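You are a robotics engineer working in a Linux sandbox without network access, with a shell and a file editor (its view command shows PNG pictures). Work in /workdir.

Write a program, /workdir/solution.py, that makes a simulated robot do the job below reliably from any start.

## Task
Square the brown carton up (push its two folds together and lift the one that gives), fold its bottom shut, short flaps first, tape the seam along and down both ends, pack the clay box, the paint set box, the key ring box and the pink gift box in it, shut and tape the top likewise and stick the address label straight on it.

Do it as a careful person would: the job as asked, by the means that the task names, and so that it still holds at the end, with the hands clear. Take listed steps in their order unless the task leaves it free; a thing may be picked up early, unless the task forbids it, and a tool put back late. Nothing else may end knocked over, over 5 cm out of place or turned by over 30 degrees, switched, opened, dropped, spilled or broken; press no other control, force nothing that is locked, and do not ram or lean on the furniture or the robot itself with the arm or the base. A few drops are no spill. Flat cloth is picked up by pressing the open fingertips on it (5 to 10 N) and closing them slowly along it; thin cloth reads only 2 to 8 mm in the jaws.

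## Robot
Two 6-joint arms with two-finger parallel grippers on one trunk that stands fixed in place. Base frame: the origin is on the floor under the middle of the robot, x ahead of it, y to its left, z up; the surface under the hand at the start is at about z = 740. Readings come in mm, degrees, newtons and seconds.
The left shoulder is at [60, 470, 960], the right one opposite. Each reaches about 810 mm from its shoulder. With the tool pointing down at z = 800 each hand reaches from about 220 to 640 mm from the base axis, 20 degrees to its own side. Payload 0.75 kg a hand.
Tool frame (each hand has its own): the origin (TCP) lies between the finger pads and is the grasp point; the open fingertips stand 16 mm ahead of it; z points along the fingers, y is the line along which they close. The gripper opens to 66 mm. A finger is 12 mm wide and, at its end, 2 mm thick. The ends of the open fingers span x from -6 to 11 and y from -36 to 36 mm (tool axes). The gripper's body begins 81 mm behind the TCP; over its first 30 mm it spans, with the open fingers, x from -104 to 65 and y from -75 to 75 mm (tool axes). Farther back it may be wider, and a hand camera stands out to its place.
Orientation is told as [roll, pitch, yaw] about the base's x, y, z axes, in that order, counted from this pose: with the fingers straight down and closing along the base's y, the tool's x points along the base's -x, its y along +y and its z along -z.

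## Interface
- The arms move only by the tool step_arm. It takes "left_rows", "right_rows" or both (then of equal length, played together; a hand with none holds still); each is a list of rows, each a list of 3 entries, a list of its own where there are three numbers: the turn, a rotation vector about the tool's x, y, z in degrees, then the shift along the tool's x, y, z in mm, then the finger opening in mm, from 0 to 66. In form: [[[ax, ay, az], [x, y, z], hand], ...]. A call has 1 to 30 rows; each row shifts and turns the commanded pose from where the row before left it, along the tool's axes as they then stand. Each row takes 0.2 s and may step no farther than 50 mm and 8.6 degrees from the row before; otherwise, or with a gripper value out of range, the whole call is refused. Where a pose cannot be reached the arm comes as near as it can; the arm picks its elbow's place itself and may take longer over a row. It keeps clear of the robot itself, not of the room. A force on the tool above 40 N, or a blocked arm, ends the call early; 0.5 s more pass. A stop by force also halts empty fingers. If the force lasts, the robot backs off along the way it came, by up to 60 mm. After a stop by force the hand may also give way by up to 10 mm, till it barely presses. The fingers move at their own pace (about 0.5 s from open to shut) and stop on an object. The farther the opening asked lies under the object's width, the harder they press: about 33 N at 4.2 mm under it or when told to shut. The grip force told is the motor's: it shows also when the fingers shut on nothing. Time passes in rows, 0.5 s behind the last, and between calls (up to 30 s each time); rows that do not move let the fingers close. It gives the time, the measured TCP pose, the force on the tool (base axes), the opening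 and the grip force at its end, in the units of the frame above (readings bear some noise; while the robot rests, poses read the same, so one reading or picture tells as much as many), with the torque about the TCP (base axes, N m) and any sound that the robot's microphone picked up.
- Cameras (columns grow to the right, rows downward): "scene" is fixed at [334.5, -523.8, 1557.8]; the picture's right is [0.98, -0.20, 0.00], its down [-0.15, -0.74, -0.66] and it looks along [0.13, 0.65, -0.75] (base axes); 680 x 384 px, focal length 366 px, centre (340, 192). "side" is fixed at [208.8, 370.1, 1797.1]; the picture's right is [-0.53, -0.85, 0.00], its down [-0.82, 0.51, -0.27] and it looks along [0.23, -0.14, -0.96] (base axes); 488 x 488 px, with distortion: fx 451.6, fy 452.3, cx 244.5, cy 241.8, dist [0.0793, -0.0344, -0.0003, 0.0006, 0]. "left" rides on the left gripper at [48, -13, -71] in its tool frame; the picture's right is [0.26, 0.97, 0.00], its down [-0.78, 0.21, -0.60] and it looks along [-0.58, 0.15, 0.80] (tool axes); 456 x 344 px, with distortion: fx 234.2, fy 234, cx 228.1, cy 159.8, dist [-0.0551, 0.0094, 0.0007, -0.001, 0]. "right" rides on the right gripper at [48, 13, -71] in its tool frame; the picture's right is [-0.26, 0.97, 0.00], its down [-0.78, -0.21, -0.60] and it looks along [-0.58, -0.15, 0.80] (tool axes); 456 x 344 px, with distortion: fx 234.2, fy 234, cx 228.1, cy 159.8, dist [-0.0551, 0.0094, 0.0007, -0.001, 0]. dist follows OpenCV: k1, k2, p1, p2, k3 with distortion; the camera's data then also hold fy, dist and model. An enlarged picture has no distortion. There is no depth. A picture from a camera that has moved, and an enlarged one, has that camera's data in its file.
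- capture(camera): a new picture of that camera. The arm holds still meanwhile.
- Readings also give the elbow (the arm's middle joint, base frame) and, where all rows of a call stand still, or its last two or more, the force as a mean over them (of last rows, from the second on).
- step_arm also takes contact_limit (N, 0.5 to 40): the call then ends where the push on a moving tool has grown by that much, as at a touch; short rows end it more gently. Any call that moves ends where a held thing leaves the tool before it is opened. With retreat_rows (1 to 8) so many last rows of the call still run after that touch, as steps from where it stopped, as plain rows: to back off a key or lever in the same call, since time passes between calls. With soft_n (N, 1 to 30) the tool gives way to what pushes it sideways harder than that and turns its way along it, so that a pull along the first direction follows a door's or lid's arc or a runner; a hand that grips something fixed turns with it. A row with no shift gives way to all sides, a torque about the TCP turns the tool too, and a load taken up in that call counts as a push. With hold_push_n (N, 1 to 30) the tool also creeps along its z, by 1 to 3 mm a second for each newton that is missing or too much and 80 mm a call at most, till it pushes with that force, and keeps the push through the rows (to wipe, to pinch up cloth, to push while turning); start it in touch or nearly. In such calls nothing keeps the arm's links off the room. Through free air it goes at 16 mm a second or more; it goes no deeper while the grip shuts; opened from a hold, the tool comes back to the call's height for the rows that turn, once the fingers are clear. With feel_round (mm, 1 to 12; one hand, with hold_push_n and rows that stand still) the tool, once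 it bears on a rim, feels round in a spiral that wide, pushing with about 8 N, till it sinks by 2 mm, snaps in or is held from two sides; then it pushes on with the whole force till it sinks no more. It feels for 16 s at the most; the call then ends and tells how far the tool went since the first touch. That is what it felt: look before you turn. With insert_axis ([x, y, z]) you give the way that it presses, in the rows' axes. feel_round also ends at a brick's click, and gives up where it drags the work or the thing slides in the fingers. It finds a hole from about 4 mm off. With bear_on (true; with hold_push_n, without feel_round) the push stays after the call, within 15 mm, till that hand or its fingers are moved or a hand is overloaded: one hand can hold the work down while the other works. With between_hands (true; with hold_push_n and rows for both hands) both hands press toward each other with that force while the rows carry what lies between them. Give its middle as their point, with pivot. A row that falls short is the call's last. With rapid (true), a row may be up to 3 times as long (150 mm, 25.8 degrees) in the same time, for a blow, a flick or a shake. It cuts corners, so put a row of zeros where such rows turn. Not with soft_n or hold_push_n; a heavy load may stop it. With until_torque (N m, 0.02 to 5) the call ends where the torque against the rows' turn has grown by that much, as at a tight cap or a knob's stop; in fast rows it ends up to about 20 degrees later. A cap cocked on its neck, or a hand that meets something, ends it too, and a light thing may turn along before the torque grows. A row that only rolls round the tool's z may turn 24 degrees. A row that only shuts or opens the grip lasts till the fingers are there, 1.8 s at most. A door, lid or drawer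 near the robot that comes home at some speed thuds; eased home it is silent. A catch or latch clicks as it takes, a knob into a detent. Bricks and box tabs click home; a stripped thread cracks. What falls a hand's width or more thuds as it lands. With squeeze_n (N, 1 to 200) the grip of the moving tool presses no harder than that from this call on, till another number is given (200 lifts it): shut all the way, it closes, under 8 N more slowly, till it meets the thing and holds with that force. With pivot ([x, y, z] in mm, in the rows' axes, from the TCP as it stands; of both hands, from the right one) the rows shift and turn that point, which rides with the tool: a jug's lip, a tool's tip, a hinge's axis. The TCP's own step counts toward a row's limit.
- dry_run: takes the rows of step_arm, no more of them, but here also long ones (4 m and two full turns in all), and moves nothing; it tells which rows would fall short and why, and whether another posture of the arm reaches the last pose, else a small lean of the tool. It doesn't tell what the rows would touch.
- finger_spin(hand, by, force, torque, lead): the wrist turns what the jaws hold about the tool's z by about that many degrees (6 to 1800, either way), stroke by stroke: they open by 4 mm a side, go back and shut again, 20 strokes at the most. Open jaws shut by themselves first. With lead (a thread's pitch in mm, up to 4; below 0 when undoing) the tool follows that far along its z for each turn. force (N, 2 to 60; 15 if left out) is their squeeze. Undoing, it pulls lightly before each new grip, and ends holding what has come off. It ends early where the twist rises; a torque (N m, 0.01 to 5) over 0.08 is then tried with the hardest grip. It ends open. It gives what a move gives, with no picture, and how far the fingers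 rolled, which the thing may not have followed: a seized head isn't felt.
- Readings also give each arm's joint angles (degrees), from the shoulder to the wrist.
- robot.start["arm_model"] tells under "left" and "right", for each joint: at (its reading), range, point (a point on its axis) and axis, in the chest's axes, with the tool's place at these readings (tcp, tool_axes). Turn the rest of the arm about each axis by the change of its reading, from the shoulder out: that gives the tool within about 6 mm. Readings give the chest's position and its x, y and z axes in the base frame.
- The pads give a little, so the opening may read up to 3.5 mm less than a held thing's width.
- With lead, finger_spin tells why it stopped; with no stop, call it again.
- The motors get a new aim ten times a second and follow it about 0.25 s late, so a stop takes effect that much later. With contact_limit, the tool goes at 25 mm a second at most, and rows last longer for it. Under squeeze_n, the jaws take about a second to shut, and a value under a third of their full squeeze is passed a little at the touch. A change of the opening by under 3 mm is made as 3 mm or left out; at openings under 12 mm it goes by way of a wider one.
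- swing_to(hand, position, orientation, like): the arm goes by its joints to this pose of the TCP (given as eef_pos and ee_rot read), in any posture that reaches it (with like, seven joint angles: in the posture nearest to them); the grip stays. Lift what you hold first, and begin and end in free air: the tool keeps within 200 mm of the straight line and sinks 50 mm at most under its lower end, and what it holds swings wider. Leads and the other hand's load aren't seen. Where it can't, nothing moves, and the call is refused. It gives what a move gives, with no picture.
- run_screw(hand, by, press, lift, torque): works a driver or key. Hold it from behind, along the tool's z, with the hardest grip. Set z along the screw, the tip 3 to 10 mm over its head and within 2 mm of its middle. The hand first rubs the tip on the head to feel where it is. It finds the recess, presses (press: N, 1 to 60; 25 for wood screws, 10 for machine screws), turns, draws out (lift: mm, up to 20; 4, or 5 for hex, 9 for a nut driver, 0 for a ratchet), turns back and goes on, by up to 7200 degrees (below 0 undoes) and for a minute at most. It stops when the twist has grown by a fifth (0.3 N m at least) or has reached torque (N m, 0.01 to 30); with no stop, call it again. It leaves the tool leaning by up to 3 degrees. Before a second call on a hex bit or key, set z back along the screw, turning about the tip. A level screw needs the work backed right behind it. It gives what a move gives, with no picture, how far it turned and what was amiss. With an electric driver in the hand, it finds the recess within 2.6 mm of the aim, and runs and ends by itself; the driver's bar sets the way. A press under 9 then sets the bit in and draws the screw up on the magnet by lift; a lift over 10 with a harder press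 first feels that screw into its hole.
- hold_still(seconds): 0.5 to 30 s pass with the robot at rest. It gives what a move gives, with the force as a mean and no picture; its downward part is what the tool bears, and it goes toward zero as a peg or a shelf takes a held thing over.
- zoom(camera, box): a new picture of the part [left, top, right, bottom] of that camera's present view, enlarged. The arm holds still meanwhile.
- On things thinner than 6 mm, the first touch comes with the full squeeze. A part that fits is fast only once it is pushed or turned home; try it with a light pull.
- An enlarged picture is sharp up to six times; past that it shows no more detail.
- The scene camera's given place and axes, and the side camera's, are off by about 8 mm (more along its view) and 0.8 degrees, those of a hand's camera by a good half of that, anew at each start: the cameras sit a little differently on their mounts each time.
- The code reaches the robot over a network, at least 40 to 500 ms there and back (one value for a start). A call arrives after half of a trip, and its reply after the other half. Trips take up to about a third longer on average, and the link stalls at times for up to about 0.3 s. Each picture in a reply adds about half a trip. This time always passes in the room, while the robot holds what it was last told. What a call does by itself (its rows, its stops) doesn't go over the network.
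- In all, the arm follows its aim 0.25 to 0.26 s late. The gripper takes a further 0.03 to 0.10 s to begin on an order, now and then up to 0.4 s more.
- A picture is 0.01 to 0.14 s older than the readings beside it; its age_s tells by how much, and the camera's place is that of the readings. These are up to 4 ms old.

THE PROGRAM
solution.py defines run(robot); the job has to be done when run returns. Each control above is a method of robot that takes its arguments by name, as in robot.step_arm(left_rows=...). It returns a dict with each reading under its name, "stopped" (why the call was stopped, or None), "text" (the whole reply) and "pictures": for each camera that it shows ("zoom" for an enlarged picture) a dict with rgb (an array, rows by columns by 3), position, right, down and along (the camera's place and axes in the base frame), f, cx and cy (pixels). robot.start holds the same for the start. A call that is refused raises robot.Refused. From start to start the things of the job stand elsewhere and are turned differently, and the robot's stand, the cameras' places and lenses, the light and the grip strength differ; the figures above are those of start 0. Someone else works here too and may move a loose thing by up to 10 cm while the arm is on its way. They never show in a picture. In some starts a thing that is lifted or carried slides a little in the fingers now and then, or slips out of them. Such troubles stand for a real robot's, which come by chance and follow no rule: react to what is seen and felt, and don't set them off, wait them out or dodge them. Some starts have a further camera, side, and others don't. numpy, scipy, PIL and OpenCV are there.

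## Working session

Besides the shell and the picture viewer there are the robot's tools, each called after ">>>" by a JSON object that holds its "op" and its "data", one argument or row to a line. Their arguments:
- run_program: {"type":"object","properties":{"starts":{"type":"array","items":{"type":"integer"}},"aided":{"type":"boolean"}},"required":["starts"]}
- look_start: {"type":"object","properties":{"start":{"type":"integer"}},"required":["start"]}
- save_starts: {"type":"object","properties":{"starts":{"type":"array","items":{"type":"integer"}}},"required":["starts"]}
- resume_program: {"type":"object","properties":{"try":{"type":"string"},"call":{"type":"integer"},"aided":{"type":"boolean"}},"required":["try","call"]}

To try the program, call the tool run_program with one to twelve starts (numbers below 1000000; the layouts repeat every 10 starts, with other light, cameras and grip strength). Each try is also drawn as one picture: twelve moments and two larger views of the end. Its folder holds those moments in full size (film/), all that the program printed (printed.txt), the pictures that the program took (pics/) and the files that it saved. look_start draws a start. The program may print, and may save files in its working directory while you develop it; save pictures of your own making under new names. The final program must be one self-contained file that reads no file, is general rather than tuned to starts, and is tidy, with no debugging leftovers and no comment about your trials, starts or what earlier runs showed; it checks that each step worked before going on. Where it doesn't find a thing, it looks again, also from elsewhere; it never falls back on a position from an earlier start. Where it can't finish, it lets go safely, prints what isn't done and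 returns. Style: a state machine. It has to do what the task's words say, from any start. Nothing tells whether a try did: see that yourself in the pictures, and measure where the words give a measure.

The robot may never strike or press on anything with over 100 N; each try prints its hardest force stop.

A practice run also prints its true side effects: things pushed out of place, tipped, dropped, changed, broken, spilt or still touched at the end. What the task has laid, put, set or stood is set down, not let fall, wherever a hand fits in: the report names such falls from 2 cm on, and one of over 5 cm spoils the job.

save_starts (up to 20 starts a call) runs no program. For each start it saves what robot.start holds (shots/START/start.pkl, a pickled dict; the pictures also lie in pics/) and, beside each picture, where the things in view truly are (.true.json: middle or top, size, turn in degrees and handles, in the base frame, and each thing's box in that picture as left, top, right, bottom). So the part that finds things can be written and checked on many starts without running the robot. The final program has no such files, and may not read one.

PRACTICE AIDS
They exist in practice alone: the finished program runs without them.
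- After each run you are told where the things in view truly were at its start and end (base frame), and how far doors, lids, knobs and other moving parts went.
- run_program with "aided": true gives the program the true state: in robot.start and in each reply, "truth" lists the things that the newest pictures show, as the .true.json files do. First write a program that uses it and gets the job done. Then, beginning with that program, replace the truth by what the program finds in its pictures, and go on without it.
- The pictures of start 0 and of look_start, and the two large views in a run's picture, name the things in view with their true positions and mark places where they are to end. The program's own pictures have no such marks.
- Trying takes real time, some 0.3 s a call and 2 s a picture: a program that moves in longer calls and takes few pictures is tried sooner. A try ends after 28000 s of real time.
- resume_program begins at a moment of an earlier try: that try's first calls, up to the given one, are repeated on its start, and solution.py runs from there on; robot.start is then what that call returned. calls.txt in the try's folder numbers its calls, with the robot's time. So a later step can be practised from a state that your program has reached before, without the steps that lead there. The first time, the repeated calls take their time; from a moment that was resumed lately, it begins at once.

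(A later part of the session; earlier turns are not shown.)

```bash
cd /workdir; wc -l solution.py dev/src/*; cmp solution.py dev/clean_122.py && echo same
```

```text
  2035 solution.py
   172 dev/src/a_geo.py
   211 dev/src/b_arm.py
   112 dev/src/c_plan.py
   388 dev/src/d_see.py
   167 dev/src/e_rig.py
   154 dev/src/f_hands.py
   829 dev/src/g_job.py
     2 dev/src/z_run.py
  4070 total
same
```

```bash
cd /workdir/dev; sed -n 1,420p src/g_job.py
```

```text
# -------------------------------------------------------------------------------------------------------------- the job

GOALS = SQUARED, BOTTOM, PACKED, TOP, LABELLED = ('square the carton up', 'shut and tape its bottom', 'pack the boxes',
                                                  'shut and tape its top', 'stick the label on')
CARTON = 'carton'
BOXES = (CLAY, PAINT, KEYS, GIFT)
SLOTS = {CLAY: (34, 7, 8), PAINT: (-33, 7, -8), GIFT: (32, 39, 0), KEYS: (-28, 35, 0)}  # aside, floor, the hand's tilt
FIRST_FOLD_PUSH, FOLD_PUSH = 9.5, 3  # at which a long flap gives
WALL_PUSH = 5.6  # with which the tape is pressed on to the end walls
GIVING = (0, .5, 2, 4.5, 7.5), (0, 2.7, 8.7, 16.3, 23.5)  # how far the gun prises the jaws open, and turns in them
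LABEL_ASIDE = -18  # from the seam
SIGHTS = ((120, 40, 90), (180, 40, 120), (200, 40, -120), (60, 55, 30), (100, 40, -90), (140, 40, -60),
          (140, 40, -30), (80, 40, 90), (80, 40, 120))  # bearing, slope and spin of the left camera in calibrating


def check(condition, complaint):
    if not condition:
        raise Trouble(complaint)


class Job(Rig):
    """Each state does one step, checks it and returns the next state."""

    def __init__(self, robot):
        super().__init__(robot)
        self.carton = None
        self.or_else = ()  # how the carton lies if it has not been stood up
        self.place = {}  # of the things: x, y, heading, height
        self.tries = 0  # how often the present step has failed
        self.aside = 0  # how far from the middle of the folds the hands take the flat carton
        self.table_error = np.zeros(2)  # how much too high each hand takes the table to be
        self.front = None  # the table reaches at least this near to the robot
        self.home = None  # where the tape gun belongs
        self.grasp = None  # of the tape gun, while it is held
        self.snug = None  # the jaws' opening while the gun hangs straight
        self.taped = set()  # the carton's stances in which the gun has been over it
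        self.label_error = None  # how far the label in the hand is shifted and turned
        self.resumption = None  # the state to go on with after a mishap
        self.unpacked = list(BOXES)
        self.colours_inside = dict.fromkeys(BOXES, 0)  # the area of each box's colour that shows inside the carton
        self.done = set()
        self.state = self.calibrate

    # ---- knowing where things are

    def expect(self, carton, *or_else):
        self.carton, self.or_else = carton, or_else
        self.obstacles[CARTON] = carton.block

    def note(self, name, x):
        self.place[name] = x
        self.obstacles[name] = room_taken(name, x)

    def find(self, name, side, near, reach, views=(), distance=330):
        """Find a thing in the views given; look again from other sides until it is plain to see."""
        views = list(views)
        for bearing, slope in ((180, 85), (200, 55), (140, 60), (250, 65), (100, 70), (None, None)):
            if views:
                result = locate(views, name, near, reach)
                enough = np.interp(len(views), (2, 6), (.6, .45))
                if result.share > enough and result.count > 45 and result.doubt[:2].max() < 2:
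                    return self.note(name, result.x)
                if result.share > .4:
                    near = result.x
            if slope:
                views += self.look(side, vec(*near[:2], KINDS[name].height), bearing * -MIRROR[side], slope, distance)
        raise Trouble(f'the {name} is not to be seen')

    def see_carton(self, *others, sides=SIDES):
        """Measure the carton, which is as expected or like one of the others, though perhaps shifted."""
        guesses, views = (self.carton, *others, *self.or_else), []
        middle = self.carton.block.centre + Z * self.carton.block.half[2] / 2
        for bearing, slope, enough in ((125, 62, .53), (170, 50, .47), (85, 50, .42)):
            for side in sides:
                views += self.look(side, middle, bearing * -MIRROR[side], slope, 390)
            views += self.close_ups(middle, 520)
            results = {stance: locate_carton(views, [guess for guess in guesses if guess.stance == stance])
                       for stance in {guess.stance for guess in guesses}}
            stance = max(results, key=lambda stance: results[stance].share + .05 * (stance == self.carton.stance))
            result = results[stance]
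            if result.share > enough and result.doubt[:2].max() < 2:
                self.expect(Carton(stance, *result.x))
                return self.carton
        raise Trouble('the carton is not to be seen')

    # ---- getting ready

    def calibrate(self):
        """Learn the errors of the arms and the cameras from many views of the flat carton."""
        self.obstacles = {'things': Block((500, 0, TABLE + 40), (500, 1300, 90))}
        self.park(*SIDES)
        views = [self.picture(name) for name in self.fixed]
        ahead = (SHOULDER[LEFT] + SHOULDER[RIGHT]) / 2 + vec(370, 100, 0)
        x = search(views, lying_carton, [vec(*ahead[:2], a, 2) for a in range(60, 121, 6)], kraft, 160, 13)
        x = fit(views, lying_carton, x, (30, 30, 8, .01), kraft, (20, 12, 8, 6)).x
        middle = Carton(LYING, *x).block.centre
        views = self.close_ups(middle, 520)
        for side in SIDES:
            m = -MIRROR[side]
            for bearing, slope, spin in SIGHTS:
                try:
                    self.go(side, self.viewpoint(side, middle + Y * 15 * m, bearing * m, slope, spin * m, 400))
                except Unreachable:
                    continue
                views.append(self.picture(side))
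            self.park(side)
        result = self.fit_errors(views, x)
        check(result.share > .75, 'the pictures of the flat carton do not agree')
        self.expect(Carton(LYING, *result.x[:3], 2))
        return self.survey

    def survey(self):
        """Find the boxes, their board, the label and the tape gun."""
        for side, names, y in ((LEFT, BOXES + (BOARD,), 420), (RIGHT, (LABEL, GUN), -340)):
            middle = vec(self.carton.centre[0] + 20, y, TABLE + 30)
            views = []
            for along, bearing in ((-70, 180), (70, 180), (0, 230)):
                views += self.look(side, middle + Y * along, bearing * -MIRROR[side], 85 - abs(bearing - 180) / 2, 370)
            for name in names:
                self.find(name, side, middle - X * 60 * (name == GUN), 190, views)
            self.park(side)
        del self.obstacles['things']
        self.front = max(self.place[GUN][0] - 101, self.carton.centre[0] - 130)
        self.home = self.place[GUN]
        return self.slide

    # ---- squaring up

    def elbow_room(self, pairs):
        blocks = [block for name, block in self.obstacles.items() if name not in (CARTON, GUN)]
        return min(clearance(pose, blocks) for pair in pairs for pose in pair)

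    def opened_place(self, aside):
        """Where the carton is to lie once it is open."""
        x, y = max(395, self.front + 90), self.place[LABEL][1]
        places = [Carton(LYING, x, y + dy, 90, 2) for dy in range(270, 229, -8)]
        return max(places, key=lambda place: min(14, self.elbow_room(chisels(place, a, aside) for a in (60, 100))))

    def room_to_open(self, flat, goal, aside):
        """How far the card and both hands stay from all else if the carton is squared up from this place."""
        rim = flat.block.centre + lattice(-flat.block.half, flat.block.half, 25) @ flat.block.R.T
        return min([self.elbow_room(opening_path(flat, goal, aside, (2, 20, 35)) + [chisels(flat, 2, aside, 7)])]
                   + [block.distance(rim).min() + 4 for block in self.blocks(but=(CARTON, GUN))[1:]])

    def slide(self):
        """Drag the flat carton to where both hands have room at its folds."""
        flat = self.see_carton(*[self.carton.folded(skew=skew) for skew in (2, 25, 50, 75)])
        if flat.skew > 56:
            return self.stand_up
        opened = {aside: self.opened_place(aside) for aside in (0, -15, -30)}

        def room(place, aside):
            return self.room_to_open(place, opened[aside], aside)

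        self.aside = max(opened, key=lambda aside: min(room(flat, aside), 10) + aside / 30)
        if room(flat, self.aside) > 5 or flat.skew > 18:
            return self.square
        places = [(Carton(LYING, x, flat.centre[1] + dy, turn, 2), aside) for aside in (0, -30) for turn in (82, 90, 98)
                  for x in np.arange(max(345, self.front + 30), flat.centre[0] + 15, 12) for dy in range(-36, 37, 9)]
        goal, aside = max(places, key=lambda place: min(room(*place), 16)
                          - norm((place[0].numbers - flat.numbers)[:3] * (1, 1, 2)) / 60)
        if room(goal, aside) < room(flat, self.aside) + 3:
            return self.square
        for side, pose in zip(SIDES, pressers(flat, 0, 60)):
            self.go(side, pose)
        self.move_both(pressers(flat, 0, 8), pressers(flat, 10), step=8)
        self.move_both(pressers(flat.toward(goal, .1), 10, 0, flat), pressers(goal, 10, 0, flat), step=5, turn=1)
        self.move_both(pressers(goal, 0, 3), pressers(goal, 0, 60), step=12)
        self.expect(goal)
        return self.slide

    def chisel_edges(self):
        return np.array([self.arm[side].point(edge) for side, edge in zip(SIDES, CHISEL_EDGES)])

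    def part_walls(self):
        """Start the flat carton opening. Its walls part only if the fingertips bear at the height of the hinges."""
        flat, aside = self.carton, self.aside

        def span():
            return norm(np.subtract(*self.chisel_edges()))

        def let_go(complaint):
            self.move_both(chisels(flat, 2, aside, 2, lifts, 0), chisels(flat, 2, aside, 7, lifts + 60, 0), step=8)
            raise Trouble(complaint)

        self.move_both(chisels(flat, 2, aside, 7, (8, 2), 0), step=12)
        self.move_both(chisels(flat, 2, aside, 7, (-4, -12), 0), step=2.5)
        self.table_error = self.chisel_edges()[:, 2] - TABLE - (1.9, .5)
        lifts = self.table_error + (0, (-.4, -1.6, .8)[self.tries % 3])
        self.move_both(chisels(flat, 2, aside, 7, lifts + (2, 3), 0), chisels(flat, 2, aside, 6, lifts, 0), step=3)
        self.settle(*SIDES, within=1)
        self.move_both(chisels(flat, 2, aside, -2.5, lifts, 0), chisels(flat, 2, aside, -2.5, lifts, .3), step=2)
        if span() < LENGTH + WIDTH - 7:
            let_go('a fingertip has missed its fold')
        effort = min(1.4, 1.2 + self.tries / 10)
        self.move_both(chisels(flat, 2, aside, 0, lifts, effort))
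        closed = span()
        self.move_both(*[chisels(flat, angle, aside, 0, lifts, np.interp(angle, (10, 21), (effort, 1)))
                         for angle in (2.5, 3, 3.5, *range(4, 22))])
        if closed < LENGTH + WIDTH - 12 or not 3 < closed - span() < 16:
            self.move_both(*[chisels(flat, angle, aside, 0, lifts, .3 + angle / 60) for angle in range(20, 1, -2)])
            let_go('the walls did not part')

    def square(self):
        """Push the folds together, lift the one that gives, and bend the walls past square so that they stay open."""
        flat, goal, aside = self.carton, self.opened_place(self.aside), self.aside
        first = flat.skew if flat.skew > 7 else 2
        for side, pose in zip(SIDES, chisels(flat, first, aside, 7, (60, 60), 0)):
            self.go(side, pose)
        if first == 2:
            self.part_walls()
        else:
            lifts = self.table_error + (0, first / 20)
            self.move_both(chisels(flat, first, aside, 7, lifts, 0), step=8)
            self.settle(*SIDES)
            self.move_both(chisels(flat, first, aside, -2, lifts, .3), step=2)
        self.move_both(*opening_path(flat, goal, aside, np.arange(max(first, 20) + 2, 102, 2.5), self.table_error))
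        self.shift(LEFT, goal.t * 12 + Z * 12, goal.t * 30 + Z * 60, goal.t * 70 + Z * 70, step=12)
        self.move(RIGHT, *[chisels(goal, angle, aside)[1] for angle in (*range(104, 133, 4), *range(128, 99, -4))])
        self.move(RIGHT, *[chisels(goal, angle, aside, 2, (0, -3), 0)[1] for angle in range(96, 71, -3)], step=4)
        self.shift(RIGHT, Z * 50 - goal.t * 40)
        self.expect(goal.folded(skew=74))
        return self.slide

    def stand_up(self):
        """Pinch the top wall by its bottom flap and tip the tube on end, bottom up."""
        lying = self.carton
        goal = Carton(UPTURNED, max(385, self.front + 60), 32, 108, lying.skew)
        start = lying.point(70 - WIDTH * cos(lying.skew), -47, TABLE + CARD + WIDTH * sin(lying.skew) + CARD / 2)
        end = goal.point(70 - WIDTH / 2 * cos(goal.skew), WIDTH / 2 * sin(goal.skew) + CARD / 2, goal.short_hinge - 1)

        def hand(point, pitch, jaw, carton=lying):
            return placed(point, axes_zx(carton.w * cos(pitch) - Z * sin(pitch), carton.t), jaw)

        self.park(RIGHT)
        self.go(LEFT, hand(start - lying.w * 110 + Z * 60, 18, 44))
        way = (95, 18), (22, 15), (0, 7)
        self.move(LEFT, *[hand(start - lying.w * back, pitch, 44) for back, pitch in way], step=12)
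        self.grip(LEFT, 0)
        check(1 < self.left.opening < 8, 'the wall is not between the fingers')
        self.expect(goal, lying, lying.folded(skew=35))
        path = []
        for share in np.linspace(0, 1, 18):
            pitch = 7 + 83 * share
            point = (start + (end - start) * share) * (1, 1, 0) + Z * (TABLE + 14 + 172 * sin(pitch) + 150 * cos(pitch))
            path.append(hand(point, pitch, 0, lying.toward(goal, share)))
        self.move(LEFT, *path, step=12, turn=4)
        self.move(LEFT, hand(end, 90, 0, goal), step=4)
        self.grip(LEFT, 24)
        self.move(LEFT, hand(end + Z * 40, 90, 24, goal),
                  placed(end + Z * 100 + goal.t * 20, axes_zx(leaning(goal.t, 20), goal.t)), step=10)
        return self.true_up

    def true_up(self):
        """Twist the skewed tube past square, so that it springs back to nearly square."""
        carton = self.see_carton(self.carton.folded(skew=84))
        if carton.stance == LYING:
            return self.slide
        if carton.skew > 81:
            self.done.add(SQUARED)
            return self.crease
        for side, pose in zip(SIDES, end_holders(carton, carton.skew, 36)):
            self.go(side, raised(side, pose, 105))
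        self.move_both([pose.shifted(Z * 60) for pose in end_holders(carton, carton.skew, 36)],
                       end_holders(carton, carton.skew, 36), *[end_holders(carton, carton.skew, 0)] * 3, step=12)
        check(all(1 < arm.opening < 8 for arm in self.arm.values()), 'an end wall is not between the fingers')
        self.move_both(end_holders(carton, 120 if carton.skew < 77 else 128, 0), end_holders(carton, 90, 0), turn=3)
        out = [pose.shifted(Z * 60) for pose in end_holders(carton, 90, 36)]
        away = [raised(*hand, 45) for hand in zip(SIDES, out)]
        self.move_both(*[end_holders(carton, 90, 36)] * 3, out, away, step=12)
        self.expect(carton.folded(skew=84))
        return self.true_up

    # ---- folding an end shut

    def taping_place(self):
        """Where the right arm stretches alike to both ends, and the gun's roll clears the label feeder."""
        for shift in range(0, 40, 3):
            along = vec(-.8, .6) * (5 + shift / 2) * (self.carton.stance == UPRIGHT)
            x, y = vec(max(420, self.front + 68), self.place[LABEL][1] + 218 + shift) + along
            place = Carton(self.carton.stance, x, y, 141 + shift / 16, *self.carton.numbers[3:])
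            way_of_roll = place.point(np.arange(-260, -110, 5)[:, None], 0, place.top - 60)
            if self.obstacles[LABEL].distance(way_of_roll).min() > 36:
                break
        return place

    def crease(self):
        """Fold both short flaps right against their walls, so that they stay flat, and carry the carton to the tape."""
        carton, goal = self.carton, self.taping_place()
        for side, pose in zip(SIDES, straddlers(carton, -52, -55)):
            self.go(side, raised(side, pose, 50))
        way = ((-48, -55), (-38, -55), (-10, -48), (6, -30), (9, 0), (9, 32))
        self.move_both(*[straddlers(carton, inside, depth) for inside, depth in way], step=9)
        self.move_both(*[straddlers(carton, 4, 32, 0)] * 4)
        check(all(4.5 < arm.opening < 14 for arm in self.arm.values()), 'a short flap is not folded against its wall')
        self.move_both(*[straddlers(carton.toward(goal, k), 4, 32 - 4 * (k < 1), 0) for k in np.linspace(0, 1, 9)],
                       step=9, turn=3)
        out = straddlers(goal, 9, -10)
        away = [raised(*hand, 80, 20) for hand in zip(SIDES, out)]
        self.move_both(*[straddlers(goal, 9, 32)] * 3, out, away, step=12)
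        self.expect(goal.folded(100, carton.flaps[1], 100, carton.flaps[3]))
        return self.shut

    def take_between_hands(self, z, turn):
        carton = self.carton
        for side, pose, bent in zip(SIDES, flippers(carton, z + 28, turn, 25, 45, 0), (1, -1)):
            self.go(side, pose, bent)
        self.move_both(flippers(carton, z + 4, turn, 28, 25, 0), flippers(carton, z, turn, 28, 3, 0), step=6)
        self.move_both(flippers(carton, z, turn, 28, 0, 4), flippers(carton, z, turn, 28), step=2)

    def release_between_hands(self, z):
        carton = self.carton
        self.move_both(flippers(carton, z, 180, 27, 2, 0), flippers(carton, z + 13, 180, 27, 30, 0), step=5)
        self.move_both(flippers(carton, z + 80, 180, 20, 60, 0))

    def realign(self):
        """Slide a half-shut carton that has been pushed away back to the tape."""
        goal, z = self.taping_place(), max(TABLE + 79, WAIST[self.carton.stance] - 20)
        self.take_between_hands(z, 180)
        self.move_both(flippers(goal, z + 3, 180, 28), flippers(goal, z, 180, 28), step=5, turn=1.5)
        self.expect(goal)
        self.release_between_hands(z)
        return self.shut

    def fold_long_flaps(self):
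        """Both flaps go down at once, so that the pushes cancel; if one is far ahead, it goes first and is leant on."""
        carton, firsts = self.carton, dict(zip(SIDES, self.carton.flaps[1::2]))

        def hand(side, share, off=-2):
            turned = (92 - firsts[side]) * share
            angle = firsts[side] + turned
            if carton.stance == UPTURNED and abs(firsts[side]) < 15:
                radius, push = np.interp(angle, (55, 90), (59, 50)), min(FIRST_FOLD_PUSH, 2 + .6 * turned)
            else:
                radius = np.interp(angle, (-55, -24, 90), (65, 54, 50))
                push = min(FOLD_PUSH, 1 + turned / 10) + 5 * ramp(angle, 84, 92)
            return folder(carton, side, angle, radius, off, push * (off < 0))

        ready = [folder(carton, side, first - 17, 88) if first < -25 else folder(carton, side, first, 66, 24)
                 for side, first in firsts.items()]
        for side, pose in zip(SIDES, ready):
            self.go(side, raised(side, pose, 50, 12))
        self.move_both(ready, step=12)
        self.move_both([hand(side, 0, 4) for side in SIDES], step=6)
        behind, ahead = sorted(SIDES, key=firsts.get)
        shares = np.linspace(0, 1, 4 + max(0, int(92 - firsts[behind]) // 4))[1:]
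        if firsts[ahead] - firsts[behind] < 25:
            self.move_both(*[[hand(side, share) for side in SIDES] for share in shares])
        else:
            self.move(ahead, *[hand(ahead, share) for share in shares], folder(carton, ahead, 92, 50, -2, 24))
            self.move(behind, *[hand(behind, share) for share in shares])
            self.move_both([hand(side, 1) for side in SIDES])
        for side, arm in self.arm.items():
            lag = (arm.pose.p - arm.aim.p) @ carton.w * -MIRROR[side]
            check(arm.point(TIP)[2] < carton.top + 9 and -22 < lag < 14, 'the long flaps do not go down')

    def shut(self):
        """Fold both long flaps down, and hand them over to the left hand alone."""
        angles, ends = (-58, -22, 14, 48), vec((250,), (-150,))
        carton = self.see_carton(*[self.carton.folded(100, back, 100, front) for back in angles for front in angles])
        if norm(carton.point(ends, 0, 0) - self.taping_place().point(ends, 0, 0), axis=1).max() > 24:
            return self.realign if min(carton.flaps) > -25 else self.crease
        self.fold_long_flaps()
        self.move(LEFT, *[folder(carton, LEFT, angle) for angle in range(85, 10, -10)])
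        self.shift(LEFT, carton.w * 20 + Z * 35)
        self.expect(carton.folded(100, 42, 100, 90))
        carton = self.see_carton(carton.folded(100, 0, 100, 90), carton.folded(100, -50, 100, 90), sides=(LEFT,))
        check(carton.flaps[1] > 20 and carton.flaps[3] > 70, 'a long flap has not folded')
        self.go(LEFT, seam_holder(carton, 32, 88))
        self.move(LEFT, seam_holder(carton, 32, 43), seam_holder(carton, 10, 24, 5), seam_holder(carton, 0, 6, 9),
                  seam_holder(carton, 0, 2, 24), step=6)
        self.shift(RIGHT, ZERO, Z * 40 - carton.w * 60)
        self.expect(carton.folded(100, 90, 100, 90))
        check(self.left.point(TIP)[2] < carton.top + 8, 'the long flaps are not held shut')
        return self.fetch_gun

    # ---- taping

    def hold_gun(self, grasp):
        self.grasp, arm = grasp, self.right
        arm.spot, arm.load = grasp.point(ROLLER), (GUN_MASS, grasp.point(GUN_CENTRE))
        arm.held = np.column_stack([grasp.point(GUN_BALLS[:, :3]), GUN_BALLS[:, 3]])

    def roll(self, *stops, step=6, turn=2.5):
        self.move(RIGHT, *[taping(self.carton, self.grasp, *stop) for stop in stops], step=step, turn=turn)
        check(16 < self.right.opening < 32, 'the tape gun has left the hand')

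    def roller_height(self):
        return self.right.point(self.right.spot)[2] - self.carton.top

    def see_grasp(self, view, under_way=True):
        """Measure how the gun sits in the hand: much as before, unless it has slipped.

        Once taping is under way, the tape at the roller hides how far the gun has slid."""
        hand, before, slide = self.right.pose, self.grasp._replace(give=0), .1 if under_way else 8

        def model(x):
            gun = Grasp(*x).gun
            return posed(HANDLE_AND_TAPE, hand.p + hand.R @ gun.p, hand.R @ gun.R)

        def fitted(start, sink):
            return fit([view], model, start, (5.5, slide, sink, .1), amber, (45, 28, 16, 9, 5, 3, 3), step=4)

        result = fitted(before, slide / 2)
        if result.share < .5:
            slipped = [fitted(before._replace(slant=slant, deep=deep), 6) for slant in (75, 90) for deep in (-11, 8)]
            result = max(result, *slipped, key=lambda other: other.share + .12 * (other is result))
        check(result.share > .35, 'the tape gun is not to be seen in the hand')
        self.hold_gun(Grasp(*result.x[:3]))

    def see_seam(self, first=-100):
        """Find the dark line between the flaps in a picture of the left hand, which looks along it."""
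        view, carton = self.picture(LEFT), self.carton
        s, w = first + np.arange(0, 121, 6.), np.arange(-30, 30.1, .5)
        light = view.sample(brightness, view.project(carton.point(s[:, None, None], w[:, None], carton.top)))
        light = np.nan_to_num(light, nan=255) / np.median(np.nan_to_num(light, nan=255), 1)[:, None]
        dark = light.min(1) < .75
        if dark.sum() > 10:
            line, misses = np.polyfit(s[dark], w[light.argmin(1)][dark], 1, full=True)[:2]
            if misses < dark.sum():
```

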